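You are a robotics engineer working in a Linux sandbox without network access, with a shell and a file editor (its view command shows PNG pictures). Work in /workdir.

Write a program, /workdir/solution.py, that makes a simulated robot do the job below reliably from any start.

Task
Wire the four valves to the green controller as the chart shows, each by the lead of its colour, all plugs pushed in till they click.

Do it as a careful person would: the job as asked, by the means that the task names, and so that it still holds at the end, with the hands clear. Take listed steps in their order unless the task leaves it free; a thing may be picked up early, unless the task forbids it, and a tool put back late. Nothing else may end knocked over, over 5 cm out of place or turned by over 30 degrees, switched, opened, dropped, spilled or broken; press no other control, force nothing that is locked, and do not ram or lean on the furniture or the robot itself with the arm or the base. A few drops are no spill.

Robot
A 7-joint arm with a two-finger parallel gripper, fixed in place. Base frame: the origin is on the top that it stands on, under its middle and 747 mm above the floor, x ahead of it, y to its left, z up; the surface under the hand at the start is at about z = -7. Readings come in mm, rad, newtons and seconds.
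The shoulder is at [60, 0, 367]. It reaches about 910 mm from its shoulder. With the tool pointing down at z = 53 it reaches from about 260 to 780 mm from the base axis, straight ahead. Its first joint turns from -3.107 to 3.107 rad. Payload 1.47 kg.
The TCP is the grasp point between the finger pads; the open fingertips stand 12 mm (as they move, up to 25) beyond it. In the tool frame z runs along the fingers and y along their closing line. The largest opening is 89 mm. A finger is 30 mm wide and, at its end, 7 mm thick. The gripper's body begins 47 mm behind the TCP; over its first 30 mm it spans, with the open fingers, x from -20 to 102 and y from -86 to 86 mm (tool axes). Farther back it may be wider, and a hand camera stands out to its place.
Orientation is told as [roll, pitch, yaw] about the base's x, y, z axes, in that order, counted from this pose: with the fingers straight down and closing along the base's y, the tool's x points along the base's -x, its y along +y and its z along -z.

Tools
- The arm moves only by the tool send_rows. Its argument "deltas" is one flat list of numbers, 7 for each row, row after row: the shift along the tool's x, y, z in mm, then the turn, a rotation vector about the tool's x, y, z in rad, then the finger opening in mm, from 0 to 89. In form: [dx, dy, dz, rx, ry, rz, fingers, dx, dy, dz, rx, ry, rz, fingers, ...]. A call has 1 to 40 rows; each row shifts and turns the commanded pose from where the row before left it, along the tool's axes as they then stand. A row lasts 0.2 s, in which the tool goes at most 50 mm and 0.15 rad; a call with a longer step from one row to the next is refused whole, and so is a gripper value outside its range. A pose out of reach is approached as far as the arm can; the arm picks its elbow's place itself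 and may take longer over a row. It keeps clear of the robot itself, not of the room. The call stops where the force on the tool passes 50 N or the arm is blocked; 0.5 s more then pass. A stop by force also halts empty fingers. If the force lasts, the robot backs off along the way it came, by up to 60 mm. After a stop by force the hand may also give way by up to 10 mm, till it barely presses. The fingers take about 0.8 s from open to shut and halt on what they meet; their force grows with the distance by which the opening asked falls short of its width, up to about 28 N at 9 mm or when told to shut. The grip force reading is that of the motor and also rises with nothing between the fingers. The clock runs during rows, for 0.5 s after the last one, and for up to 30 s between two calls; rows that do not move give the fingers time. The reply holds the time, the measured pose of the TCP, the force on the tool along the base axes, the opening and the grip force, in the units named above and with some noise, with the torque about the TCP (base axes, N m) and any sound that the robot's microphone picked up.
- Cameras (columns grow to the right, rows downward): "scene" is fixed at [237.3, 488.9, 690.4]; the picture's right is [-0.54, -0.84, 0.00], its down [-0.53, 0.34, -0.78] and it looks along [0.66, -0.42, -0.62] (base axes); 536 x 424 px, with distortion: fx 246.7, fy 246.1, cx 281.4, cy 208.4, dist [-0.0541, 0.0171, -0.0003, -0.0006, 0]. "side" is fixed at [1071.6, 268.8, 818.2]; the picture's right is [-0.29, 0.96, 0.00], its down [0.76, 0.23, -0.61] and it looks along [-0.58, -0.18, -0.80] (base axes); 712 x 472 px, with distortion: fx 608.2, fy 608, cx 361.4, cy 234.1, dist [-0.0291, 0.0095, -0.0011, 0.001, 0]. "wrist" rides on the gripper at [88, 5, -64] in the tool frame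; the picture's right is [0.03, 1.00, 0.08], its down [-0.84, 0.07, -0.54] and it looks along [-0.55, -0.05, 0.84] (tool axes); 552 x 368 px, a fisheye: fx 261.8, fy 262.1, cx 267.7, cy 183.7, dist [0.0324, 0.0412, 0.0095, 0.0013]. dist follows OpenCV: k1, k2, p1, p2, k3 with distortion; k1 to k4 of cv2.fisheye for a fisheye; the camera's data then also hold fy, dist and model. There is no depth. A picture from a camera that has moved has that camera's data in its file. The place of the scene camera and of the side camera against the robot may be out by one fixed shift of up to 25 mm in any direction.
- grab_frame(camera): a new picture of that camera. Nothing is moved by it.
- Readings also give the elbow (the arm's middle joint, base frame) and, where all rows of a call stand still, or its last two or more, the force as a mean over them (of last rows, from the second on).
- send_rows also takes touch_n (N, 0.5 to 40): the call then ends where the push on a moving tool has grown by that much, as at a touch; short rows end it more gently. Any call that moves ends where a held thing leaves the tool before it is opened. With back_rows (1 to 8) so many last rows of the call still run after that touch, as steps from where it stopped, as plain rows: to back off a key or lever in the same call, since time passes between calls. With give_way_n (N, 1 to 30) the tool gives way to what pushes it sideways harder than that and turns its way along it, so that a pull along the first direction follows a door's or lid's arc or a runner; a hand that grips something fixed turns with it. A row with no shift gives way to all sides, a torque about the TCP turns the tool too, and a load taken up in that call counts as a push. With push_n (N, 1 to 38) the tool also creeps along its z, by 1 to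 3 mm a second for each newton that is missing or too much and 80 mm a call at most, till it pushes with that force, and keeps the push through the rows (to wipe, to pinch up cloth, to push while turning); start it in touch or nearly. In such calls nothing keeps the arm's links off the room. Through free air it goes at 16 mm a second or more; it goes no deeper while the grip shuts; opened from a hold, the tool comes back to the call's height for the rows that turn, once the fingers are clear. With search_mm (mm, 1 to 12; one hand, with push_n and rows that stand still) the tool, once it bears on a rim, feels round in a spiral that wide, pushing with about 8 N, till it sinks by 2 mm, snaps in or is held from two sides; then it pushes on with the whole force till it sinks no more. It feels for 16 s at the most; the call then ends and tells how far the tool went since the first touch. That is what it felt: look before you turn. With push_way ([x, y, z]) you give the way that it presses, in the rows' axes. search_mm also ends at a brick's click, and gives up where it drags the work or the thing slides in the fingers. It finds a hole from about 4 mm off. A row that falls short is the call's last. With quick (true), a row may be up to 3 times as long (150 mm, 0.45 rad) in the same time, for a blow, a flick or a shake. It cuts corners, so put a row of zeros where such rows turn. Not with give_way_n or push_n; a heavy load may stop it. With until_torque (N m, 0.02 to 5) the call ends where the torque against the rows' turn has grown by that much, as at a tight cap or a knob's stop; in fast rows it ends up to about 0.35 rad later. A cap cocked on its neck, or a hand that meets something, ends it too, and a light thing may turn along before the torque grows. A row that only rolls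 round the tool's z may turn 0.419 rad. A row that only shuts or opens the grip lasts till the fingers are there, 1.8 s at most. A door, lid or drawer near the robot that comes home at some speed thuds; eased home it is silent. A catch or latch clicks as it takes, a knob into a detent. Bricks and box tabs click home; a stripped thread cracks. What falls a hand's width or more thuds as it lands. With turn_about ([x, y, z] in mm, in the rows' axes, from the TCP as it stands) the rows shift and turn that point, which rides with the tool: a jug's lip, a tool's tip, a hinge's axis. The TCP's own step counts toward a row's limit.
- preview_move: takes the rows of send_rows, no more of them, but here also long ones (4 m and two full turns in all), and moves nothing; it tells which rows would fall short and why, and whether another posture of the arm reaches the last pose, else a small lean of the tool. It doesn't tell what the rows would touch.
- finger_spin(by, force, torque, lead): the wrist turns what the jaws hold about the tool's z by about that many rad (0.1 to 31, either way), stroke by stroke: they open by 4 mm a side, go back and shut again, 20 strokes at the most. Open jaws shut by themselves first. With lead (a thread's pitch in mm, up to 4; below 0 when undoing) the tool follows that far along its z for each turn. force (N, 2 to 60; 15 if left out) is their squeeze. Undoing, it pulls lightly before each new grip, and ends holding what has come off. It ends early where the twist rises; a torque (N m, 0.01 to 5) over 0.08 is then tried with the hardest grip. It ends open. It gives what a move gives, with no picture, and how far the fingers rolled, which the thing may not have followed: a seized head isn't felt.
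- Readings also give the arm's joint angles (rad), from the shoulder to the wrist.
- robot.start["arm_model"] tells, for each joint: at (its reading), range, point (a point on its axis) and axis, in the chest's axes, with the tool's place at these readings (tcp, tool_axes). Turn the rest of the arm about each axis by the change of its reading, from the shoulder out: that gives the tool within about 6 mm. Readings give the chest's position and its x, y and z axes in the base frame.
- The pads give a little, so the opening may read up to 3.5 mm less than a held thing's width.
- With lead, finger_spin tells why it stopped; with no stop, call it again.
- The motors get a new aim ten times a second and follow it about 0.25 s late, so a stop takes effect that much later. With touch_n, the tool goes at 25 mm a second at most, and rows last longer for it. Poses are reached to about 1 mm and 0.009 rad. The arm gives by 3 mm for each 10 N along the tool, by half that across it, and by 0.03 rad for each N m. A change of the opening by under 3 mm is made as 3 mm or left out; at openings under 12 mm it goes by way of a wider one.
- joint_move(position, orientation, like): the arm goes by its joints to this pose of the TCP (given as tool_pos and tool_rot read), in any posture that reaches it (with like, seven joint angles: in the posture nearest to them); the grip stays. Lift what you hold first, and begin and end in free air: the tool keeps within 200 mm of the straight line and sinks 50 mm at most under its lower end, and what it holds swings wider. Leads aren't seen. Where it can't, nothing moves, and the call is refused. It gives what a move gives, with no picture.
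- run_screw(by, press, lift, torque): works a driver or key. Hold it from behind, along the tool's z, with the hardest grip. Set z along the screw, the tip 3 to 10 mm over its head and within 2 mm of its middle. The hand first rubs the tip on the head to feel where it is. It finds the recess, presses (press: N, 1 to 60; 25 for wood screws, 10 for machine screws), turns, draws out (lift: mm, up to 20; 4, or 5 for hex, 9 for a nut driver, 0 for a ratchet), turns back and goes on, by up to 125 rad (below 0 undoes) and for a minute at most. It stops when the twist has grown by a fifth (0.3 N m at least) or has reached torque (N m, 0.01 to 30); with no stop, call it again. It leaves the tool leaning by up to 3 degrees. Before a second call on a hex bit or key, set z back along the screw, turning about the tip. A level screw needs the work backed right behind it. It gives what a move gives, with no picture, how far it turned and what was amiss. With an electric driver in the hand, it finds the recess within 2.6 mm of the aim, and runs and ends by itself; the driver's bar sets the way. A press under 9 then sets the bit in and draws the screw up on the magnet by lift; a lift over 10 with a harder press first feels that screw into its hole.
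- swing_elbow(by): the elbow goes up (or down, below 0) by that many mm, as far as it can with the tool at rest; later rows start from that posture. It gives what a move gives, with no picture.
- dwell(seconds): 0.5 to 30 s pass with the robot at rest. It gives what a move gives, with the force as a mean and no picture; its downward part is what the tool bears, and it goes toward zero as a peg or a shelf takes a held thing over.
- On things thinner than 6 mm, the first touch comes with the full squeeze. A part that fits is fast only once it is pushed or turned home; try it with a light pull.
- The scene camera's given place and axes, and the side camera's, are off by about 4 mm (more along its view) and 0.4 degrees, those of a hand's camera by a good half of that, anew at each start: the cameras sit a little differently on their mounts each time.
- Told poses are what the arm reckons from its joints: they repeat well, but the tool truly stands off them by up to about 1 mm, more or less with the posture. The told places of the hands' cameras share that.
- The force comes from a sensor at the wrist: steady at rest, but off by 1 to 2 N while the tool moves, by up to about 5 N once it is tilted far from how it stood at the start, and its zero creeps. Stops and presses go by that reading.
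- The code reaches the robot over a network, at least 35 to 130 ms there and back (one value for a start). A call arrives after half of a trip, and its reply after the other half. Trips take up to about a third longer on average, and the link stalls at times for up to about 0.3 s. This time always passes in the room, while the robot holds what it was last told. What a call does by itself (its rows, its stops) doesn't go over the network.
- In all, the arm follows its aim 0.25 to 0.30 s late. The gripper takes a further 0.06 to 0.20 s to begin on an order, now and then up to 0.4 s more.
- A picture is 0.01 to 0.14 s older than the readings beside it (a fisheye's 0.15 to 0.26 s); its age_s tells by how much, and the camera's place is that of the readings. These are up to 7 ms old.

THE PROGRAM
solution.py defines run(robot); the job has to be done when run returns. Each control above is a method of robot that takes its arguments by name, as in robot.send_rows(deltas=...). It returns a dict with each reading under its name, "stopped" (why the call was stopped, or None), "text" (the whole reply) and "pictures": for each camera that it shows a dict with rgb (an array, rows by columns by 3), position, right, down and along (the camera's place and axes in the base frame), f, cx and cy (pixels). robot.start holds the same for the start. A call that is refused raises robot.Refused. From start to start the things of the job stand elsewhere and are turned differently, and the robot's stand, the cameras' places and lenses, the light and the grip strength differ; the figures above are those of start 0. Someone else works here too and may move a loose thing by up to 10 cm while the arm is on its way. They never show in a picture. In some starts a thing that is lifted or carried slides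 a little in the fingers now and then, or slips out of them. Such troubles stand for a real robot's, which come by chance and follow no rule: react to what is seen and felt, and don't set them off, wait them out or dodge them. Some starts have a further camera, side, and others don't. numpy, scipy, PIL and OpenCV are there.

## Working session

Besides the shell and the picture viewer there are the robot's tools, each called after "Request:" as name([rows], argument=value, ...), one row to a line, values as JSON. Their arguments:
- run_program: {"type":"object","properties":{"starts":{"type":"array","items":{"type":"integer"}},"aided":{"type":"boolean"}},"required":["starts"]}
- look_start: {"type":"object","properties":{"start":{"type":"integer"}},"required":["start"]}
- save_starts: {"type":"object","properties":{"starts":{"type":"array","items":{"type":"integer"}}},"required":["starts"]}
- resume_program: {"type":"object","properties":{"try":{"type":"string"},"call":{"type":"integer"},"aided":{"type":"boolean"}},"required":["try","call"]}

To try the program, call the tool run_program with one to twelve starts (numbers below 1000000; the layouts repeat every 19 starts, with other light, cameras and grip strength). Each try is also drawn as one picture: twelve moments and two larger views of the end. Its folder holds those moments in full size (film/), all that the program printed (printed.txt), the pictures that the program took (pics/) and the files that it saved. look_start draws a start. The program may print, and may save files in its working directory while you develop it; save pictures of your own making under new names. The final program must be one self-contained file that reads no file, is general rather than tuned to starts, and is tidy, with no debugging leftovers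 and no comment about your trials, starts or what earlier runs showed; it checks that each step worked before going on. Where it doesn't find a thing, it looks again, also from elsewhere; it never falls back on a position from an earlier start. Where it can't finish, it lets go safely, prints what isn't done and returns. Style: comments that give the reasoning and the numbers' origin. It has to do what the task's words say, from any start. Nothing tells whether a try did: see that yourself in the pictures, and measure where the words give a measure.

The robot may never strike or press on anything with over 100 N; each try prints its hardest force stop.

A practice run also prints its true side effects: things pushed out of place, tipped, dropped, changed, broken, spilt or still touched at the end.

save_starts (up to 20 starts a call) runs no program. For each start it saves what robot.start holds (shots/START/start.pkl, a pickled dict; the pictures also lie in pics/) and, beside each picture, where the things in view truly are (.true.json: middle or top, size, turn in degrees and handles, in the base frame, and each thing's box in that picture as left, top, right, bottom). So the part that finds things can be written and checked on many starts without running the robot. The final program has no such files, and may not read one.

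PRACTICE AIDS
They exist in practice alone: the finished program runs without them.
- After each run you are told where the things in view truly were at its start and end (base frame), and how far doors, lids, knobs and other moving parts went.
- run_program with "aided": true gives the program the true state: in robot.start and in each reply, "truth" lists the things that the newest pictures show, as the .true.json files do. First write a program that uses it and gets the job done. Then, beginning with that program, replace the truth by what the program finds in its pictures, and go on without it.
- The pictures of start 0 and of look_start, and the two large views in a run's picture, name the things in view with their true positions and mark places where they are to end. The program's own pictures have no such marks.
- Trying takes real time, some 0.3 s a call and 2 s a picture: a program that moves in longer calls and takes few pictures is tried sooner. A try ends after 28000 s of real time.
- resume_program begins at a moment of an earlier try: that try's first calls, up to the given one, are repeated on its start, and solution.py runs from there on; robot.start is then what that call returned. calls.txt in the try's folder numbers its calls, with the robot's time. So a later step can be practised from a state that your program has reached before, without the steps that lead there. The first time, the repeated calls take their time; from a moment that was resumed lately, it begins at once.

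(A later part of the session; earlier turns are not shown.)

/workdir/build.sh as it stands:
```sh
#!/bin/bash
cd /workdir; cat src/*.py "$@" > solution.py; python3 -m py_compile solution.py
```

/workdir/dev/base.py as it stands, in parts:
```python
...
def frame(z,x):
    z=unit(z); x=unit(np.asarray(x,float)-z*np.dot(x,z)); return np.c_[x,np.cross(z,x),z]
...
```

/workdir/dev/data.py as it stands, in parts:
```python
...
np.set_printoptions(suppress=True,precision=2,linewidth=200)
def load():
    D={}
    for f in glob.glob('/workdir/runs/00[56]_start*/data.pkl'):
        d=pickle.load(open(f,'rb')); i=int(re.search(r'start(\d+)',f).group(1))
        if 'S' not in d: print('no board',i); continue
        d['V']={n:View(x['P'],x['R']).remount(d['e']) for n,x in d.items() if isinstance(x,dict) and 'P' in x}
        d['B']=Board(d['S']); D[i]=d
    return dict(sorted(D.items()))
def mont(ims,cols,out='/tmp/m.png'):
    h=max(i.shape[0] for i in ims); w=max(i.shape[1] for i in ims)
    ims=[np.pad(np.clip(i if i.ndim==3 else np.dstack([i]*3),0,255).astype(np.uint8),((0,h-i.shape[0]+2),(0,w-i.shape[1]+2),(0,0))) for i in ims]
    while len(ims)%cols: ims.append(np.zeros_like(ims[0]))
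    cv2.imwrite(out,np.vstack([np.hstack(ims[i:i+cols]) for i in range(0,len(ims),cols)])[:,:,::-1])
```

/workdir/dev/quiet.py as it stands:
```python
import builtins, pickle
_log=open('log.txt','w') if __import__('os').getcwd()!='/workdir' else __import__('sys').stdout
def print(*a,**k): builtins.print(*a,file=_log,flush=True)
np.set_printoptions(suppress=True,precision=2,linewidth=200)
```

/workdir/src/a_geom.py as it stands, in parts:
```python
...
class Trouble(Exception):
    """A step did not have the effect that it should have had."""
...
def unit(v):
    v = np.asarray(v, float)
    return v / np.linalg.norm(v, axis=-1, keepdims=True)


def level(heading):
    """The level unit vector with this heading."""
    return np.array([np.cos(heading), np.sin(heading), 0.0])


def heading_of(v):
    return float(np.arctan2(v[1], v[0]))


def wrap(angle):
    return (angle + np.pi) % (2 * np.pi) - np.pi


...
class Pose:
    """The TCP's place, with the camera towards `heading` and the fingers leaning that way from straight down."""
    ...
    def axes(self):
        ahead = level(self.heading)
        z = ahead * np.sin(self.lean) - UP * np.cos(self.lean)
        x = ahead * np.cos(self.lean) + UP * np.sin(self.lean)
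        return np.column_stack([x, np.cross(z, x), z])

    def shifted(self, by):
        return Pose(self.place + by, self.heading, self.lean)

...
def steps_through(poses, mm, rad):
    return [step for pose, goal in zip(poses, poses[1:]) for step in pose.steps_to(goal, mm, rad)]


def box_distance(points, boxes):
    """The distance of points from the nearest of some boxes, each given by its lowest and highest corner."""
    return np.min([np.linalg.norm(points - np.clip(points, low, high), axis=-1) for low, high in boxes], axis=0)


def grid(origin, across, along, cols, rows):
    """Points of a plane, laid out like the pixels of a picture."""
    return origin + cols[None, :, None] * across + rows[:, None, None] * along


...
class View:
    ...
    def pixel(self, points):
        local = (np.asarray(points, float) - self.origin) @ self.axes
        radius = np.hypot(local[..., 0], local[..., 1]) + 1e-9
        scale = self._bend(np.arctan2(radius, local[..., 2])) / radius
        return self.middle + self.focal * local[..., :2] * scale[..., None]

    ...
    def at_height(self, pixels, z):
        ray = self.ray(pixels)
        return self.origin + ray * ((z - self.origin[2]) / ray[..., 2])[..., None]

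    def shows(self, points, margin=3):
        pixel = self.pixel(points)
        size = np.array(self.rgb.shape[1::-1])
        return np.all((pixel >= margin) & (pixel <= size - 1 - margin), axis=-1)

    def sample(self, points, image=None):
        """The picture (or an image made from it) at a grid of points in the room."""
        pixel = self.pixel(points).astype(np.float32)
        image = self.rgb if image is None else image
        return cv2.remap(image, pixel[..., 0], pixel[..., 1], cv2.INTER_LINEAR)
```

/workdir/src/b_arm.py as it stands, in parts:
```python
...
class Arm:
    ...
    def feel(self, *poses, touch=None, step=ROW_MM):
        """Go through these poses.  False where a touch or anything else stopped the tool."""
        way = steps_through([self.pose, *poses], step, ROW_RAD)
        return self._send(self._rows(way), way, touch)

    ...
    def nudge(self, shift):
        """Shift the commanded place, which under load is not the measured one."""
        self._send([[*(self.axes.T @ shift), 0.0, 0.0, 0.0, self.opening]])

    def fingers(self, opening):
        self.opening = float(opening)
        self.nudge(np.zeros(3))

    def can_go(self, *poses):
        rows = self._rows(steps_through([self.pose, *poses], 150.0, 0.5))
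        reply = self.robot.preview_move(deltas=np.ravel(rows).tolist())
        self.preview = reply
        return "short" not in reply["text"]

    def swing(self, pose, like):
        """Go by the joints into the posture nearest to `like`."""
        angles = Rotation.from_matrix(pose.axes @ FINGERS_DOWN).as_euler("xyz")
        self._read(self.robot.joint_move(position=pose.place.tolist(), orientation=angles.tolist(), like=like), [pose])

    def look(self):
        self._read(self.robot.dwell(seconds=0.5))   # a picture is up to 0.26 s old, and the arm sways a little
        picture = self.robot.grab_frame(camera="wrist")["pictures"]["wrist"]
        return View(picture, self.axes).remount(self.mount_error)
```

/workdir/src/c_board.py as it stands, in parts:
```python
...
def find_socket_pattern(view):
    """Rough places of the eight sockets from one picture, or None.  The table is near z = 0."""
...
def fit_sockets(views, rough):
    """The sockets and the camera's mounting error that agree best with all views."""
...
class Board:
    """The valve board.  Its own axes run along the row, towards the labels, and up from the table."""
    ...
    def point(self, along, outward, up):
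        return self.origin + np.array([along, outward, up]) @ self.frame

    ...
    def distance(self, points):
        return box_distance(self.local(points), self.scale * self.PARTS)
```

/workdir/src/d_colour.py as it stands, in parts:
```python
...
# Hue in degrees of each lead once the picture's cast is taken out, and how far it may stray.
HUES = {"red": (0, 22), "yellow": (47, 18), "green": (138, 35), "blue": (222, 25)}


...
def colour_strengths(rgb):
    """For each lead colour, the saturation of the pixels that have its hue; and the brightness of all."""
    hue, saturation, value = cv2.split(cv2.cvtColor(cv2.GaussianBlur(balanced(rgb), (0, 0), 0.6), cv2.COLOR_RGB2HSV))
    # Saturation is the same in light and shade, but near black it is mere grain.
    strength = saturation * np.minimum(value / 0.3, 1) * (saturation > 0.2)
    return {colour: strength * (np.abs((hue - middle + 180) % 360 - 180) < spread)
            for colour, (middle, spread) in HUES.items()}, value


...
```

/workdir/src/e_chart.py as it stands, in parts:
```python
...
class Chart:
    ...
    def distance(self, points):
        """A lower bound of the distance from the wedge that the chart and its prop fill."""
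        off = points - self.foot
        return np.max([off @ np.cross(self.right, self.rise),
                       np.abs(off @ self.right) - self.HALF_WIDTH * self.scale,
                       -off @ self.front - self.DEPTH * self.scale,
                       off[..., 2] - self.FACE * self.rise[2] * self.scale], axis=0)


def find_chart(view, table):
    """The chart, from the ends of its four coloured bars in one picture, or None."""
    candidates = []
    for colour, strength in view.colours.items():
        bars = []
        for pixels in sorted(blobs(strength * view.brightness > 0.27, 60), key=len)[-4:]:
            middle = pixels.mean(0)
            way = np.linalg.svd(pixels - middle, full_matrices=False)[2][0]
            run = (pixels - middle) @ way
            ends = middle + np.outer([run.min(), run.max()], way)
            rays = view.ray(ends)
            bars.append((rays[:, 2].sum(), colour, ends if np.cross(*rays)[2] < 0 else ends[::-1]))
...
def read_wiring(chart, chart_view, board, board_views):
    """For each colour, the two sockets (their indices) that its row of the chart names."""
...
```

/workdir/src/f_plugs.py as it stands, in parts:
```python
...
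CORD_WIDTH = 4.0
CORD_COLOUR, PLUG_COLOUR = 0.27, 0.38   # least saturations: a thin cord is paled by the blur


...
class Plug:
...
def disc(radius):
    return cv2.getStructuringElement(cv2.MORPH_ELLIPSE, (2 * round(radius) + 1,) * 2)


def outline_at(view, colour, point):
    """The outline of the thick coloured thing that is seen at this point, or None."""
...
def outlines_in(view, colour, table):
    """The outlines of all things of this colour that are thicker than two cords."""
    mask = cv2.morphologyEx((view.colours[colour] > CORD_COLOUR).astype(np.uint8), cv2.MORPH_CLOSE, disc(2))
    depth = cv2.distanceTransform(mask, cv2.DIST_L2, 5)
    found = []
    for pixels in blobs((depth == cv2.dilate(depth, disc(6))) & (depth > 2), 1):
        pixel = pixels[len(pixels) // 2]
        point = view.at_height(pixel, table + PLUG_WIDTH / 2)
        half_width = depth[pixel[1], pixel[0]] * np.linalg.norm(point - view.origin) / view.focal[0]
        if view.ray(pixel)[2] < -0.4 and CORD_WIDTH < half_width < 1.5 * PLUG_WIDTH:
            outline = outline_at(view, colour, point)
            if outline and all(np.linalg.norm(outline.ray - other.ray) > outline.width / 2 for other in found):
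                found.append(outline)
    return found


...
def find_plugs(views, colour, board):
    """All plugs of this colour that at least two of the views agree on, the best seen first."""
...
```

```bash
cd /workdir
python3 - <<'E'
s=open('src/b_arm.py').read()
s=s.replace('''        reply = self.robot.preview_move(deltas=np.ravel(rows).tolist())
        self.preview = reply
        return "short" not in reply["text"]''','''        return "would fall short" not in self.robot.preview_move(deltas=np.ravel(rows).tolist())["text"]''')
open('src/b_arm.py','w').write(s)
s=open('src/e_chart.py').read()
s=s.replace('''self.rise[2] * self.scale], axis=0)
''','''self.rise[2] * self.scale], axis=0)

    def still_there(self, views):
        """Whether the lowest bar shows from end to end where it was."""
        bar = self.face(np.linspace(self.BAR[0] + 8, self.BAR[1] - 8, 10), self.ROWS[:1])
        return np.max([view.sample(bar, view.colours[self.colours[0]]) for view in views], axis=0).min() > CORD_COLOUR

    def blank_out(self, view):
        """Take the chart's colours out of a view, so that they do not pass for leads."""
        face = view.pixel(self.face(np.linspace(-180, 100, 12), np.linspace(15, self.FACE, 12))).astype(np.int32)
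        rim = np.vstack([face[0], face[:, -1], face[-1, ::-1], face[::-1, 0]])
        for strength in view.colours.values():
            cv2.fillPoly(strength, [rim], 0)
''')
open('src/e_chart.py','w').write(s)
s=open('src/f_plugs.py').read()
l="CORD_COLOUR, PLUG_COLOUR = 0.27, 0.38   # least saturations: a thin cord is paled by the blur\n"
s=s.replace(l,'')
s+='''def trace_cord(views, colour, table):
    """Points on the cord of this colour: along the ray of each of its pixels, where other views see it too."""
    gaps, ridges = [], []
    for view in views:
        mask = (view.colours[colour] > CORD_COLOUR).astype(np.uint8)
        inside, outside = (cv2.distanceTransform(m, cv2.DIST_L2, 5) for m in (mask, 1 - mask))
        gap = cv2.GaussianBlur(outside - inside, (0, 0), 0.8)   # in pixels, below 0 on the cord
        gaps.append(gap)
        ridges.append(np.argwhere((gap < 0) & (gap < cv2.erode(gap, disc(1)) + 0.15))[:, ::-1])
    heights, found = table + np.arange(2.0, 170, 1.5), [np.empty((0, 3))]
    for view, ridge in zip(views, ridges):
        ridge = ridge[view.ray(ridge)[:, 2] < -0.6]   # at a flatter angle the height is too unsure
        if len(ridge) == 0:
            continue
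        points = view.at_height(ridge[:, None], heights)
        seen = np.array([np.where(other.shows(points), np.clip(other.sample(points, gap), -1.5, 2), 1)
                         for other, gap in zip(views, gaps) if other is not view])
        best = (seen.sum(0) + 0.1 * np.sqrt(heights - table)).argmin(1)   # in doubt, the lower place
        rays = np.arange(len(ridge))
        found.append(points[rays, best][(seen[:, rays, best] < 0.7).sum(0) >= 2])
    points = np.vstack(found)
    return points[cKDTree(points).query_ball_point(points, 5.0, return_length=True) >= 6]


'''
open('src/f_plugs.py','w').write(s)
s=open('src/d_colour.py').read()
s=s.replace('''"blue": (222, 25)}
''','''"blue": (222, 25)}
'''+l)
open('src/d_colour.py','w').write(s)
s=open('dev/data.py').read()
s=s.replace("def load():","def load(pat='00[56]'):").replace("'/workdir/runs/00[56]_start*/data.pkl'","f'/workdir/runs/{pat}_start*/data.pkl'")
open('dev/data.py','w').write(s)
E
cd dev; cat > x.py <<'E'
from data import *
import time
D=load('007'); ims=[]
C={'red':(255,0,0),'yellow':(200,170,0),'green':(0,170,0),'blue':(0,0,255)}
for i,d in D.items():
    B=d['B']; vs=[d['V'][f's{k}'] for k in range(4)]; ch=find_chart(d['V']['c0'],B.origin[2]); print(ch.still_there(vs))
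    if i==0: ims+=[v.rgb for v in vs]+[d['V']['c0'].rgb,d['V']['b6'].rgb]
    for v in vs: ch.blank_out(v)
    im=np.full((368,552,3),255,np.uint8); t0=time.time()
    T=np.array([t['centre'] for k in range(4) for t in d[f's{k}']['truth'] if t['name'].endswith('plug')])
    for c in COLOURS:
        P=trace_cord(vs,c,B.origin[2]); z=P[:,2]-B.origin[2]; pl=find_plugs(vs,c,B)
        print(i,c,len(P),np.percentile(z,[5,50,95,99,100]),[(lambda e:e[np.linalg.norm(e,axis=1).argmin()].round(1))(p.middle+4.7*p.way-T) for p in pl])
        for p in P:
            cv2.circle(im,(int((p[0]-80)/1.5),int((200-p[1])/1.5)),0,C[c]); cv2.circle(im,(int((p[0]-80)/1.5),int(360-p[2])),0,C[c])
    print(time.time()-t0); ims.append(im)
mont(ims,3)
E
python3 x.py
```

```text
True
0 red 998 [ 2.   3.5  8.   9.5 11. ] [array([-0.1, -0.1,  0.1]), array([0.6, 0.6, 1.1])]
0 yellow 1116 [2.   2.   3.88 5.   6.5 ] [array([0.4, 0.7, 1.5]), array([-0.3, -1. , -0.5])]
0 green 146 [ 2.    5.   54.13 56.83 57.5 ] [array([0.6, 1.1, 1.5]), array([0.1, 0.8, 2.5])]
0 blue 922 [ 2.   2.   5.   6.5 11. ] [array([0.2, 0.6, 1.6]), array([-0.1, -0.5,  0. ])]
0.666487455368042
True
6 red 1173 [2.  3.5 8.  9.5 9.5] [array([-0.2,  0.6,  2.2]), array([0.4, 0.1, 1.5])]
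6 yellow 1192 [2.  2.  5.  6.5 8. ] [array([0.4, 0.1, 2.1]), array([-0.9,  1.5,  1.3])]
6 green 1335 [ 2.   2.  53.  56.  57.5] [array([-0.2,  1.4,  1.3]), array([-0.3, -0.6,  1. ])]
6 blue 703 [2.  2.  3.5 5.  6.5] [array([-0.2,  0.3,  2.4]), array([-2.5,  1.6, -0.3])]
0.8647739887237549
True
18 red 1139 [2.  2.  6.5 8.  9.5] [array([ 0.1, -0. ,  1.5]), array([ 1.1, -0.4,  0.2])]
18 yellow 1513 [2.  2.  5.  6.5 9.5] [array([-1.3, -0.3,  1.5]), array([-0.5, -1. ,  1.4])]
18 green 566 [2.  2.  5.  6.5 8. ] [array([ 0.2, -0.4,  2.3]), array([-0. , -1. ,  0.8])]
18 blue 1151 [2.  2.  5.  6.5 9.5] [array([-0.5,  0.3,  1.9]), array([0.8, 0.9, 0.9])]
0.838524341583252
```

View /tmp/m.png

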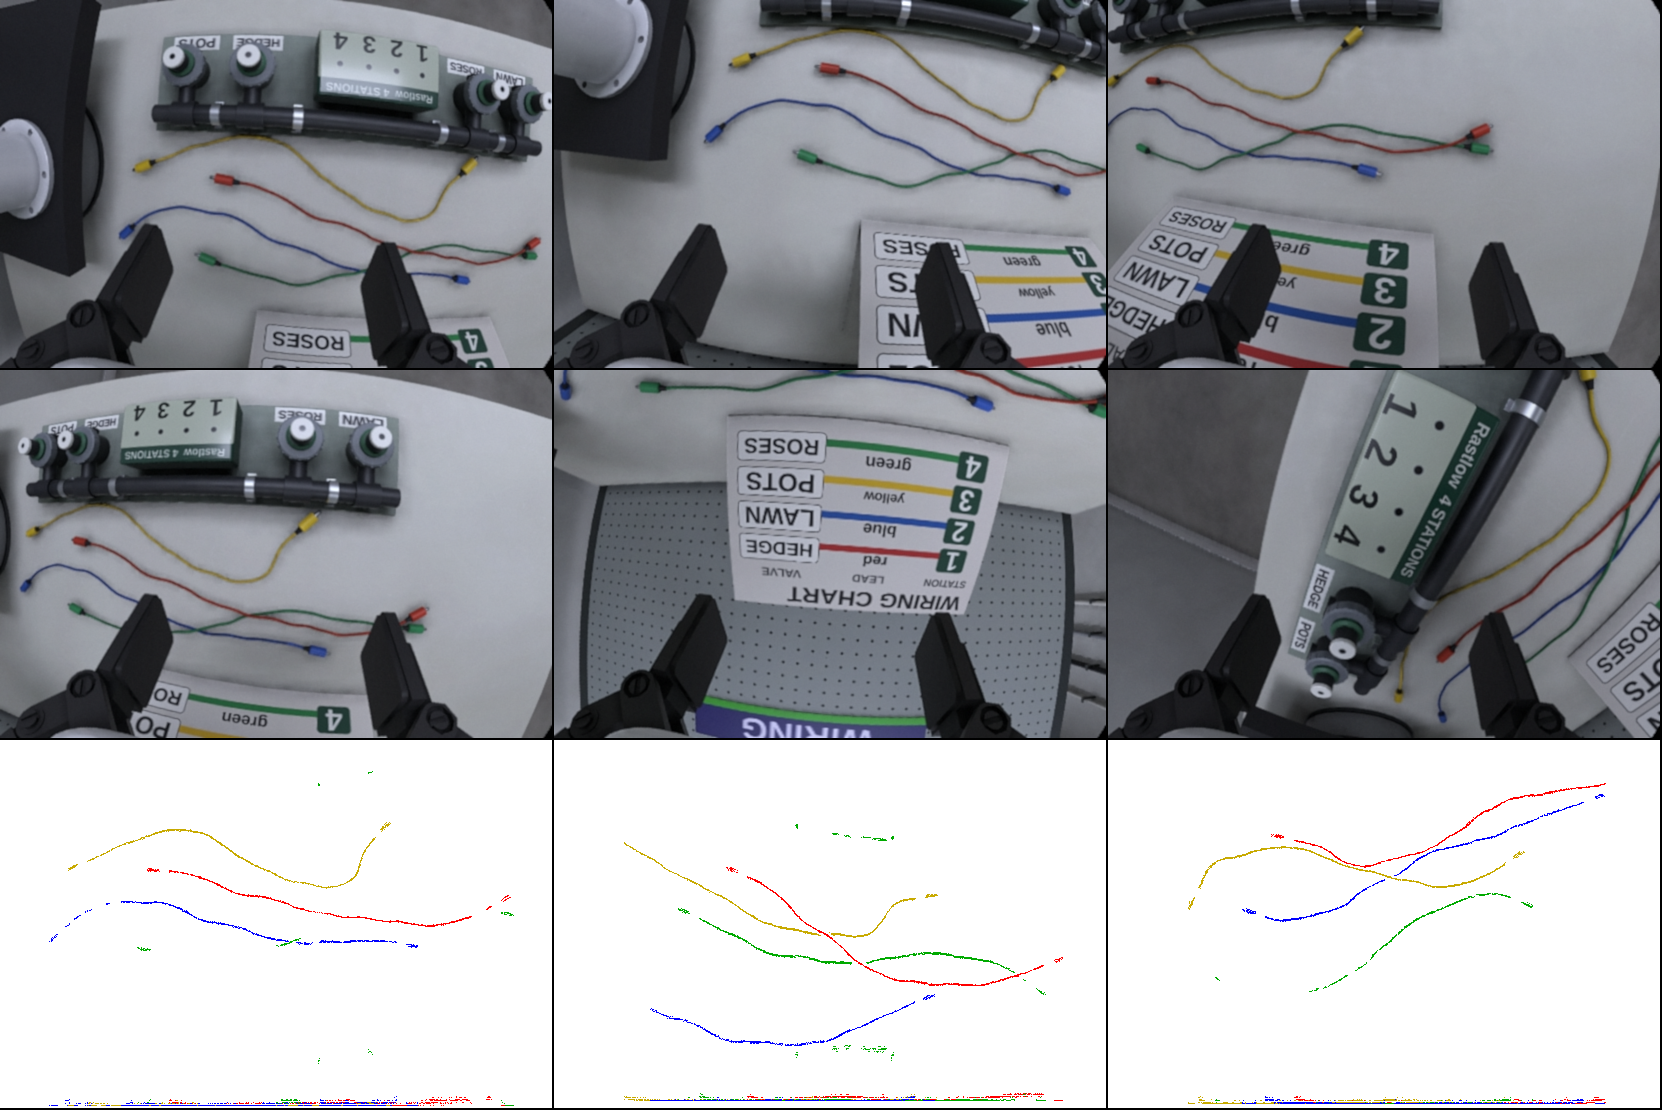

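```bash
cd /workdir; python3 - <<'E'
s=open('src/d_colour.py').read()
s=s.replace(" * (saturation > 0.2)","")
s=s.replace("CORD_COLOUR, PLUG_COLOUR = 0.27, 0.38","CORD_COLOUR, PLUG_COLOUR = 0.14, 0.3")
open('src/d_colour.py','w').write(s)
s=open('src/e_chart.py').read()
s=s.replace("> CORD_COLOUR","> PLUG_COLOUR")
open('src/e_chart.py','w').write(s)
s=open('src/f_plugs.py').read()
s=s.replace("mask = cv2.morphologyEx((view.colours[colour] > CORD_COLOUR)","mask = cv2.morphologyEx((view.colours[colour] > PLUG_COLOUR)")
s=s.replace("mask = (view.colours[colour] > CORD_COLOUR).astype(np.uint8)","mask = (cv2.morphologyEx(view.colours[colour], cv2.MORPH_TOPHAT, disc(9)) > CORD_COLOUR).astype(np.uint8)")
s=s.replace('''        rays = np.arange(len(ridge))
        found.append(points[rays, best][(seen[:, rays, best] < 0.7).sum(0) >= 2])''','''        rays = np.arange(len(ridge))
        witnesses = (seen[:, rays, best] < 0.3).sum(0) + (heights[best] < table + 10)   # the table counts as one
        found.append(points[rays, best][witnesses >= 2])''')
open('src/f_plugs.py','w').write(s)
E
cd dev; sed -i 's/    if i==0: ims+=.*//' x.py; python3 x.py
```

```text
True
0 red 1406 [ 2.   2.   6.5  9.5 15.5] [array([-0.1, -0.1,  0.3]), array([0.7, 0.4, 1. ])]
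0 yellow 1292 [2.  2.  3.5 5.  5. ] [array([0.4, 0.6, 1.5]), array([-0.3, -1. , -0.3])]
0 green 973 [ 2.   3.5  8.  51.5 54.5] [array([0.4, 1.1, 1.2]), array([0.1, 0.8, 2.7])]
0 blue 1367 [ 2.   2.   5.   6.5 11. ] [array([0.1, 0.6, 1.6]), array([-0.1, -0.5, -0.1])]
0.7884385585784912
True
6 red 1263 [ 2.    2.    6.5   8.57 11.  ] [array([-0.2,  0.6,  2.2]), array([ 0.2, -0.1,  1.3])]
6 yellow 1022 [2.  2.  2.  3.5 9.5] [array([0.4, 0.1, 2.1]), array([-1. ,  1.5,  1.1])]
6 green 1627 [ 2.   2.  57.5 60.5 63.5] [array([-0.1,  1.4,  1.5]), array([-0.3, -0.6,  1. ])]
6 blue 1144 [2.  2.  3.5 5.  6.5] [array([-0.2,  0.4,  2.5]), array([-2.5,  1.7, -0.1])]
0.800513744354248
True
18 red 1350 [ 2.   2.   3.5  5.  41. ] [array([ 0.1, -0.1,  1.5]), array([ 1.2, -0.4,  0.2])]
18 yellow 1336 [2.  2.  3.5 5.  6.5] [array([-1.1, -0.3,  1.5]), array([-0.4, -1. ,  1.4])]
18 green 1146 [2.  2.  5.  6.5 8. ] [array([ 0.3, -0.5,  2. ]), array([-0.2, -0.9,  0.8])]
18 blue 1403 [ 2.   2.   3.5  5.  42.5] [array([-0.6,  0.3,  1.8]), array([0.7, 0.8, 1. ])]
0.8735313415527344
```

View /tmp/m.png

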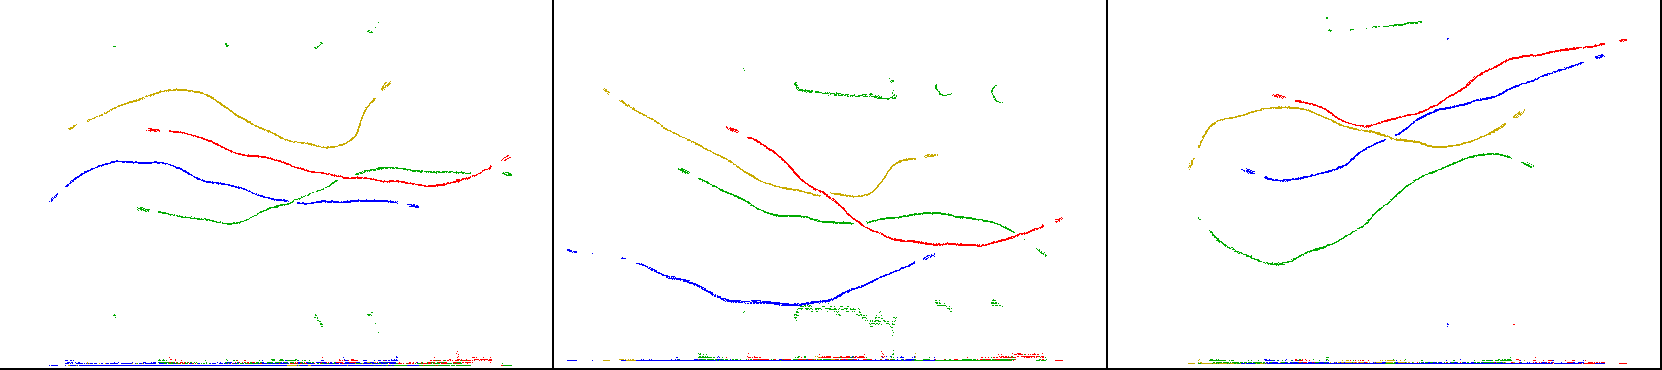

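```bash
cd /workdir; cat > src/g_plan.py <<'E'
# ---------------------------------------------------------------- planning

SHOULDER = np.array([60.0, 0.0, 0.0])
# Boxes round the robot's foot, its stand and its first link.
STAND = np.array([[(-125, -125, -20), (125, 125, 60)], [(-200, -130, 60), (137, 215, 100)],
                  [(-10, -70, 100), (130, 70, 430)]])
FINGER_REACH, FINGER_HALF, FINGER_THICK = 25.0, 15.0, 7.0   # of nearly shut fingers, from the TCP
WRIST_BACK, WRIST_ASIDE = 247.0, 76.0                       # the wrist's middle, from the arm's model


def hand_balls(pose, opening):
    """Middles and radii of balls that fill the hand and wrist, as measured in pictures of the robot."""
    pad = opening / 2
    side = [(x, pad + 3.5, z, 4) for x in (-11.5, 0, 11.5) for z in (21.5, 12, 0, -12)]
    side += [(0, pad + 8, -5, 6), (0, pad + 10, -28, 14), (0, pad + 29, -38, 13), (0, 32, -64, 22)]
    balls = side + [(x, -y, z, r) for x, y, z, r in side]
    balls += [(0, 0, -62, 22), (0, 0, -100, 42), (0, 0, -140, 42), (0, 0, -190, 48), (-38, 0, -118, 26),
              (55, 0, -90, 20), (95, 0, -78, 32), (0, 0, -WRIST_BACK, 60)]
    # The arm picks its own posture.  Only while the fingers point away from the robot may the wrist hang low.
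    away = pose.axes[:, 2] @ ((pose.place - SHOULDER) * [1, 1, 0]) > 0
    balls += [(WRIST_ASIDE * np.cos(a), WRIST_ASIDE * np.sin(a), -WRIST_BACK, 50)
              for a in deg(np.arange(-180, 180, 45) if away else np.arange(-90, 91, 45))]
    balls = np.array(balls)
    return pose.place + balls[:, :3] @ pose.axes.T, balls[:, 3]


def within_reach(place):
    """The nearest place that the hand reaches upright with ease (its limits are 200 and 720 mm from the shoulder)."""
    out = (place - SHOULDER) * [1, 1, 0]
    return place - out + unit(out) * np.clip(np.linalg.norm(out), 290, 620)


@dataclass
class Grasp:
    pose: Pose       # with the fingers' lowest corner at `corner`
    corner: np.ndarray
    opening: float

    @classmethod
    def at(cls, corner, heading, lean, opening):
        heading = np.pi / 2 + wrap(heading - np.pi / 2)   # the short way round from the board: no twist in the cord
        pose = Pose(corner, heading, lean)
        return cls(pose.shifted(-pose.axes @ [-FINGER_HALF * np.sign(lean), 0, FINGER_REACH]), corner, opening)

    @property
    def hover(self):
        return self.pose.shifted(55 * UP)

    @property
    def gate(self):
        """The upright pose from which the fingers swing out to the hover, above all cords."""
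        place = self.pose.place - 130 * np.sin(self.pose.lean) * level(self.pose.heading)
        return Pose(within_reach(place) + 170 * UP, self.pose.heading, 0.0)


class Scene:
    """What one round of views shows of the leads, and the grasps that this allows."""

    def __init__(self, views, board, chart):
        self.views, self.board, self.chart = views, board, chart
        self.table = board.origin[2]
        self.loose, self.cords = {}, {}
        for view in views:
            chart.blank_out(view)
        for colour in COLOURS:
            self.loose[colour] = [plug for plug in find_plugs(views, colour, board) if self._lies_free(plug)][:2]
            cord = trace_cord(views, colour, self.table)
            self.cords[colour] = cord[board.distance(cord) > 4]   # the board has green parts of its own

    def _lies_free(self, plug):
        return self.board.distance(plug.middle) > 2 and plug.middle[2] < self.table + 50

    def others(self, colour):
        """Points on the other leads, the flanks of their plugs included."""
        points = [self.cords[other] for other in COLOURS if other != colour]
        points += [grid(plug.middle, plug.way, np.cross(UP, plug.way), np.arange(-18.0, 16, 3),
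                        np.arange(-5.0, 6, 2.5)).reshape(-1, 3)
                   for other in COLOURS if other != colour for plug in self.loose[other]]
        return np.vstack(points)

    def clearance(self, pose, opening):
        middles, radii = hand_balls(pose, opening)
        plugs = [(socket - 10, socket + [10, 10, 50]) for socket in self.board.sockets]
        return np.min(np.min([self.board.distance(middles), box_distance(middles, [*STAND, *plugs]),
                              self.chart.distance(middles) - 8], axis=0) - radii)   # the chart is known to 7 mm

    def has_room(self, grasp):
        way = [grasp.pose, *steps_through([grasp.pose, grasp.hover, grasp.gate], 20.0, 0.2)]
        return all(self.clearance(pose, grasp.opening) > 3 for pose in way)

    def in_jaws(self, grasp, colour):
        """How many points of other leads, or of a loop of this one, the fingers would land on or close over."""
        own = self.cords[colour]
        own = own[np.abs((own - grasp.pose.place) @ grasp.pose.axes[:, 1]) > PLUG_WIDTH / 2]
        points = np.vstack([self.others(colour), own]) - grasp.pose.place
        local = (points - np.arange(0.0, 100, 10)[:, None, None] * UP) @ grasp.pose.axes   # all the way down
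        jaws = np.array([FINGER_HALF, grasp.opening / 2 + FINGER_THICK, FINGER_REACH])
        return int(np.all(np.abs(local) < jaws + CORD_WIDTH / 2, axis=2).any(0).sum())

    def plug_grasp(self, plug, lean, opening):
        """The fingers' leading corner stays 2 mm behind the plug's face, or it would land on the socket first."""
        slant = np.pi / 2 - lean + np.arcsin(plug.way[2])
        back = 2 * FINGER_HALF * np.sin(slant) + 2 - PLUG_LENGTH * self.board.scale / 2
        corner = plug.middle - back * plug.way - PLUG_WIDTH * self.board.scale / 2 * UP
        return Grasp.at(corner, heading_of(plug.way), lean, opening)

    def plug_grasps(self, plug):
        """Grasps from which the plug can go straight into a socket.  At over 57 degrees the wrist nears the table."""
        for lean, opening in itertools.product(deg([57, 50, 43]), (26.0, 20.0)):
            grasp = self.plug_grasp(plug, lean, opening)
            if self.in_jaws(grasp, plug.colour) < 3 and self.has_room(grasp):
                yield grasp

    def along_cord(self, plug):
        """Places on the cord behind a plug, each with the cord's way towards the plug and its length up to there."""
        cord, way = self.cords[plug.colour], plug.way
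        length = PLUG_LENGTH / 2 + BOOT_LENGTH
        place = plug.middle - length * way
        while length < 160:
            far = np.linalg.norm(cord - place, axis=1)
            onward = (far > 8) & (far < 45) & ((place - cord) @ way > 0.6 * far)   # also across a gap
            if not onward.any():
                return
            further = np.median(cord[onward & (far < far[onward].min() + 6)], axis=0)
            length += np.linalg.norm(place - further)
            place, way = further, unit(place - further)
            yield place, way, length

    def cord_grasps(self, plug):
        """Grasps on the cord, the nearest to the plug first, with the cord's heading and length there."""
        for place, way, length in self.along_cord(plug):
            if length < PLUG_LENGTH / 2 + BOOT_LENGTH + FINGER_HALF or abs(way[2]) > 0.7:
                continue
            for turn, lean in deg([(0, 0), (180, 0), (0, 25), (180, -25), (0, 50)]):
                corner = np.r_[place[:2], max(place[2] - 12, self.table)]
                grasp = Grasp.at(corner, heading_of(way) + turn, lean, 18.0)
                if self.in_jaws(grasp, plug.colour) < 3 and self.has_room(grasp):
                    yield grasp, heading_of(way), length

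    def free_places(self, plug, tether):
        """Where this plug could be laid for a good grasp, the best first.  `tether` holds its other end, if any."""
        others, rated = cKDTree(self.others(plug.colour)), []
        for along, outward in itertools.product([-190, -150, -110, 130, 170, 210, 250], range(-140, -340, -20)):
            laid = Plug(plug.colour, self.board.point(along, outward, PLUG_WIDTH / 2), np.sign(along) * self.board.along)
            room = self.clearance(self.plug_grasp(laid, deg(57), 26.0).pose, 26.0)
            if room > 5 and (tether is None or np.linalg.norm(laid.middle - tether) < 380):   # leads are 500 mm long
                free = others.query(laid.middle - np.outer([0, 20, 40], laid.way))[0].min()
                effort = np.linalg.norm(laid.middle - plug.middle) + 100 * np.linalg.norm(laid.way - plug.way)
                rated.append((effort - 10 * min(free, 40) - 8 * min(room, 30), laid))
        return [laid for _, laid in sorted(rated, key=lambda entry: entry[0])]


E
cat > src/h_job.py <<'E'
# --------------------------------------------------------------------- job

SNAG = 10.0   # a carried lead pulls with under 1 N and the reading strays by up to 7


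class Job:
    def __init__(self, robot):
        self.arm = Arm(robot)
        self.board = self.chart = self.wiring = None
        self.clicked = set()    # sockets whose plug has clicked and has been seen there since
        self.way_back = []      # poses that lead to where the held thing was taken
        self.failures = dict.fromkeys(COLOURS, 0)

    # ---- looking

    def over_board(self, along, outward, up, turn, lean):
        return Pose(self.board.point(along, outward, up), self.board.heading + deg(turn), deg(lean))

    def look_from(self, *where):
        self.arm.go(self.over_board(*where))
        return self.arm.look()

    def untwist(self, pose):
        """Elbow up and wrist straight: from there the hand can turn furthest both ways."""
        self.arm.swing(pose, [0.0, 0.0, 0.0, 2.0, 0.0, 1.2, -np.pi / 2])

    def measure_board(self):
        arm = self.arm
        arm.go(arm.pose.shifted((400 - arm.place[2]) * UP))
        for place in ([480.0, 120, 380], [480.0, 220, 380], [540.0, 40, 380], [420.0, 160, 320]):
            self.untwist(Pose(np.array(place), np.pi / 2, deg(8)))
            rough = find_socket_pattern(arm.look())
            if rough is None:
                continue
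            self.board = Board(rough)
            # The hand turns and leans widely, which sets the camera's own error apart from the sockets' places.
            views = [self.look_from(*where) for where in (
                (190, -55, 140, 0, 15), (0, -55, 140, 0, 15), (-160, -40, 140, 0, 12), (-150, 0, 160, 20, -25),
                (120, 0, 160, 20, -25), (160, -20, 160, 70, 20), (-40, 0, 160, -70, 5))]
            try:
                sockets, arm.mount_error = fit_sockets(views, rough)
            except Trouble as trouble:
                print(trouble)
                continue
            self.board = Board(sockets)
            return views
        raise Trouble("the valve board was not found")

    def chart_views(self):
        """Views that show the chart, one after the other."""
        for along, outward in ((30, -150), (130, -170), (-70, -170), (30, -60)):
            view = self.look_from(along, outward, 250, 0, -50)
            chart = find_chart(view, self.board.origin[2])
            if chart:
                self.chart = chart
                yield view
        raise Trouble("the chart could not be read")

    def read_chart(self, board_views):
        for view in self.chart_views():
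            try:
                return read_wiring(self.chart, view, self.board, board_views)
            except Trouble as trouble:
                print(trouble)

    def survey(self):
        self.arm.opening = OPEN
        start = self.over_board(0, -150, 250, 0, 15)
        self.arm.go(start)
        self.untwist(start)
        views = [self.look_from(along, outward, 250, 0, 25)
                 for along, outward in ((-110, -150), (-170, -300), (220, -300), (130, -150))]
        if not self.chart.still_there(views):
            next(self.chart_views())
        self.arm.go(start)
        return Scene(views, self.board, self.chart)

    # ---- taking hold

    def reaches(self, grasp, *then):
        return self.arm.can_go(grasp.gate, grasp.hover, grasp.pose, *then)

    def close_on(self, grasp, depth):
        """Feel down to the table, come off it again, and shut."""
        arm = self.arm
        arm.go(grasp.hover, touch=SNAG)
        arm.go(grasp.pose.shifted(16 * UP), touch=6)
        if not arm.feel(grasp.pose.shifted(-3 * UP), touch=4, step=1.5):
            if arm.place[2] - grasp.pose.place[2] > depth:
                raise Trouble("a finger landed on something")
            arm.nudge(0.8 * UP)
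        self.way_back = [grasp.hover, arm.pose.shifted(2 * UP)]
        arm.fingers(0)

    def take_plug(self, scene, plug, grasp):
        """Take the plug, and tell how it sits in the tool frame."""
        arm, width = self.arm, PLUG_WIDTH * self.board.scale
        arm.go(grasp.gate)
        arm.opening = 44.0
        arm.go(grasp.hover, step=20)
        view = arm.look()
        outline = outline_at(view, plug.colour, plug.middle)
        if outline is None:
            raise Trouble(f"the {plug.colour} plug is no longer where it was seen")
        middle = view.at_height(view.pixel(view.origin + outline.ray), plug.middle[2])
        normal = np.cross(outline.ray, outline.way)
        way = unit(plug.way - (plug.way @ normal) * normal)
        print("  close", middle - plug.middle, np.degrees(heading_of(way) - heading_of(plug.way)).round(1), way[2].round(2))
        if np.linalg.norm(middle - plug.middle) > 6 or way @ plug.way < 0.95:
            raise Trouble(f"the {plug.colour} plug has moved")
        plug = Plug(plug.colour, middle, way)
        grasp = scene.plug_grasp(plug, grasp.pose.lean, grasp.opening)
        arm.opening = grasp.opening
        self.close_on(grasp, width / 2 - 2.5)
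        if abs(arm.width - width) > 2:
            raise Trouble(f"the fingers closed to {arm.width:.1f} mm, which is not a plug")
        held = Plug(plug.colour, (middle - arm.place) @ arm.axes * [1, 0, 1], unit(way @ arm.axes * [1, 0, 1]))
        print("  held", held.middle, np.degrees(np.arctan2(held.way[0], held.way[2])).round(1), arm.width, width)
        self.in_hand(held)
        arm.go(grasp.hover, touch=SNAG)
        self.in_hand(held)
        return held

    def in_hand(self, held):
        arm = self.arm
        view = arm.look()
        middle = arm.place + arm.axes @ held.middle
        outline = outline_at(view, held.colour, middle)
        if outline is None or arm.width < PLUG_WIDTH - 3:
            raise Trouble(f"the {held.colour} plug has slipped out of the fingers")
        far = np.linalg.norm(middle - view.origin)
        print("  in hand", (view.origin + far * outline.ray - middle) @ arm.axes, np.round([outline.length * far, outline.width * far], 2), arm.width)

    def let_go(self):
        """Lay down what is held where it was taken, and lift the hand clear."""
        arm = self.arm
        if self.way_back and arm.width > 1:
            arm.feel(*self.way_back, touch=SNAG)
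        self.way_back = []
        arm.fingers(max(arm.opening, arm.width + 8, 14))
        if self.board and arm.place[2] < self.board.origin[2] + 180:
            place = within_reach(arm.place) * [1, 1, 0] + (self.board.origin[2] + 200) * UP
            arm.feel(arm.pose.shifted(55 * UP), Pose(place, arm.pose.heading, 0.0), touch=SNAG)

    # ---- moving a plug to a better place

    def lay_out(self, scene, plug):
        arm = self.arm
        tether = next((self.board.sockets[i] for i in self.wiring[plug.colour] if i in self.clicked), None)
        places = scene.free_places(plug, tether)[:3]
        for (grasp, heading, length), laid in itertools.product(scene.cord_grasps(plug), places):
            corner = laid.middle - length * laid.way
            drop = Grasp.at(corner, grasp.pose.heading + heading_of(laid.way) - heading, grasp.pose.lean / 2, 18.0)
            drop.pose.heading = grasp.pose.heading + wrap(drop.pose.heading - grasp.pose.heading)
            lift = (20 + length / 2) * UP
            way = [grasp.pose.shifted(lift), drop.pose.shifted(lift + 0.6 * length * laid.way), drop.pose]
            clear = all(scene.clearance(pose, 0) > 3 for pose in steps_through(way, 20.0, 0.2))
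            if clear and scene.has_room(drop) and self.reaches(grasp, *way):
                break
        else:
            return False
        print("lay out", plug, laid, grasp, length)
        arm.go(grasp.gate)
        arm.opening = grasp.opening
        arm.go(grasp.hover, step=20)
        self.close_on(grasp, 2.5)
        print("  cord width", arm.width)
        arm.go(*way, touch=SNAG)
        arm.look()
        self.way_back = []
        self.let_go()
        return True

    # ---- plugging in

    def seat_pose(self, held, index, turn):
        """The pose in which the held plug's face rests on this socket."""
        pose = Pose(self.board.sockets[index], self.board.heading + turn, -np.arctan2(held.way[0], held.way[2]))
        return pose.shifted(-pose.axes @ (held.middle + held.way * PLUG_LENGTH * self.board.scale / 2))

    def push_home(self, seat):
        arm = self.arm
        arm.go(seat.shifted((PIN_LENGTH + 5) * UP), touch=6)
        arm.go(seat.shifted((PIN_LENGTH + 4) * UP), step=1)
        rest = arm.force
        print("  start", arm.place - seat.place, rest)
        for _ in range(30):
            load = arm.force - rest
            arm.nudge(-1.2 * UP + 0.15 * load * [1, 1, 0])
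            print("   push", arm.place - seat.place, arm.force - rest, arm.width, arm.heard)
            if arm.heard:
                return True
            if (arm.force - rest)[2] > 36 or arm.reply["stopped"]:
                break
        return False

    def plug_in(self, scene, plug, grasp, index):
        arm, board = self.arm, self.board
        print("plug in", plug, index, grasp)
        held = self.take_plug(scene, plug, grasp)
        for turn in deg([0, 20, 35, 50, -20]):
            seat = self.seat_pose(held, index, turn)
            stage = within_reach(board.sockets[index] - 100 * board.outward) * [1, 1, 0] + (scene.table + 180) * UP
            way = [Pose(grasp.gate.place - 40 * UP, grasp.pose.heading, grasp.pose.lean / 3),
                   Pose(stage, seat.heading, 0.0), seat.shifted(30 * UP)]
            if arm.can_go(*way, seat.shifted(-15 * UP)):
                break
        else:
            raise Trouble("the socket is out of reach")
        print("  turn", turn)
        for pose in way:
            arm.go(pose, touch=SNAG)
            self.way_back.insert(0, pose)
        self.in_hand(held)
        if not self.push_home(seat):
            raise Trouble(f"the {plug.colour} plug did not click")
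        self.clicked.add(index)
        self.way_back = []
        for _ in range(2):
            arm.nudge(-1.0 * UP)
            print("   more", arm.place - seat.place, arm.force, arm.width, arm.heard)
        arm.nudge(0.25 * arm.force)
        print("   ease", arm.place - seat.place, arm.force, arm.width, arm.heard)
        arm.fingers(arm.width + 8)
        back = arm.pose.shifted(-60 * arm.axes[:, 2])
        arm.go(back, touch=6)
        arm.look()
        arm.go(back.shifted(100 * UP), step=20)

    # ---- the whole job

    def open_sockets(self, colour):
        return [index for index in self.wiring[colour] if index not in self.clicked]

    def next_step(self, scene):
        def rank(colour):
            """A lead that is begun comes first, then the one nearest the board, which clears the way for the rest."""
            nearness = max((self.board.local(plug.middle)[1] for plug in scene.loose[colour]), default=-np.inf)
            return self.failures[colour] // 3, len(self.open_sockets(colour)), -np.median(self.board.local(scene.cords[colour])[:, 1])

        for colour in sorted(filter(self.open_sockets, COLOURS), key=rank):
            sockets = self.open_sockets(colour)
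            plugs = sorted(scene.loose[colour][:len(sockets)], key=lambda plug: plug.middle @ self.board.along)
            if len(plugs) < len(sockets) and plugs:
                sockets = [min(sockets, key=lambda i: np.linalg.norm(self.board.sockets[i] - plugs[0].middle))]
            self.failures[colour] += 1
            for plug, index in zip(plugs, sockets):
                for grasp in filter(self.reaches, scene.plug_grasps(plug)):
                    self.plug_in(scene, plug, grasp, index)
                    self.failures[colour] = 0
                    return
            if any(self.lay_out(scene, plug) for plug in plugs):
                return
        raise Trouble("no plug can be taken")

    def do(self):
        self.wiring = self.read_chart(self.measure_board())
        for _ in range(16):
            scene = self.survey()
            if len(self.clicked) == 8:
                return
            try:
                self.next_step(scene)
            except Trouble as trouble:
                print("TROUBLE", trouble)
                self.let_go()


def run(robot):
    job = Job(robot)
    try:
        job.do()
    except (Trouble, robot.Refused) as trouble:
        print("GAVE UP", trouble)
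        job.let_go()
    print("DONE", sorted(job.clicked))
E
cat > dev/debug.py <<'E'

_n=[0]; _calls=open('trace.txt','w')
_read0=Arm._read
def _read(self,reply,way=()):
    _read0(self,reply,way)
    builtins.print(_n[0],reply.get('time_s'),self.place,np.degrees([self.pose.heading,self.pose.lean]).round(),'F',self.force,'w',self.width,'q',np.array(reply['joint angles']),reply.get('stopped'),self.heard,file=_calls,flush=True)
    if self.heard and 'snap' not in self.heard: print('  HEARD',self.heard)
Arm._read=_read
class _R:
    def __init__(s,r): s.r=r; s.start=r.start; s.Refused=r.Refused; s.last=None
    def __getattr__(s,k):
        def f(**a):
            _n[0]+=1; o=getattr(s.r,k)(**a)
            if k=='grab_frame': s.last=o
            if k=='preview_move': builtins.print(_n[0],'preview',o['text'][:200],file=_calls,flush=True)
            return o
        return f
_look0=Arm.look; _k=[0]
def _look(self):
    v=_look0(self); o=self.robot.last; _k[0]+=1; v.k=_k[0]
    P=dict(o['pictures']['wrist']); P['rgb']=np.asarray(P['rgb'],np.uint8)
    pickle.dump(dict(P=P,R=self.axes,p=self.place,e=self.mount_error,truth=o.get('truth'),call=_n[0]),open(f'v{_k[0]:03d}.pkl','wb'))
    s=''
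    for t in o.get('truth') or []:
        l=(np.array(t['centre'])-self.place)@self.axes if 'centre' in t else None
        if t['name'].endswith('plug') and np.linalg.norm(l)<55: s+=f" true {t['name']} {l.round(1)} tilt {t.get('tilt')}"
    if self.opening<80 or _k[0]>9: print(f'    [v{_k[0]} call {_n[0]}]'+s)
    return v
Arm.look=_look
_sv=Job.survey
def _survey(self,*a):
    pickle.dump(dict(S=self.board.sockets,e=self.arm.mount_error,chart=self.chart.__dict__,wiring=self.wiring),open('job.pkl','wb'))
    print('SURVEY call',_n[0],'t',self.arm.reply['time_s'],sorted(self.clicked)); sc=_sv(self,*a)
    print('  loose',{c[0]:[(*p.middle.round().astype(int).tolist(),round(np.degrees(heading_of(p.way)))) for p in P] for c,P in sc.loose.items()})
    return sc
Job.survey=_survey
_run0=run
def run(robot):
    try: _run0(_R(robot))
    except Exception:
        import traceback; print(traceback.format_exc())
E
./build.sh dev/quiet.py dev/debug.py
```

```text
(no output)
```

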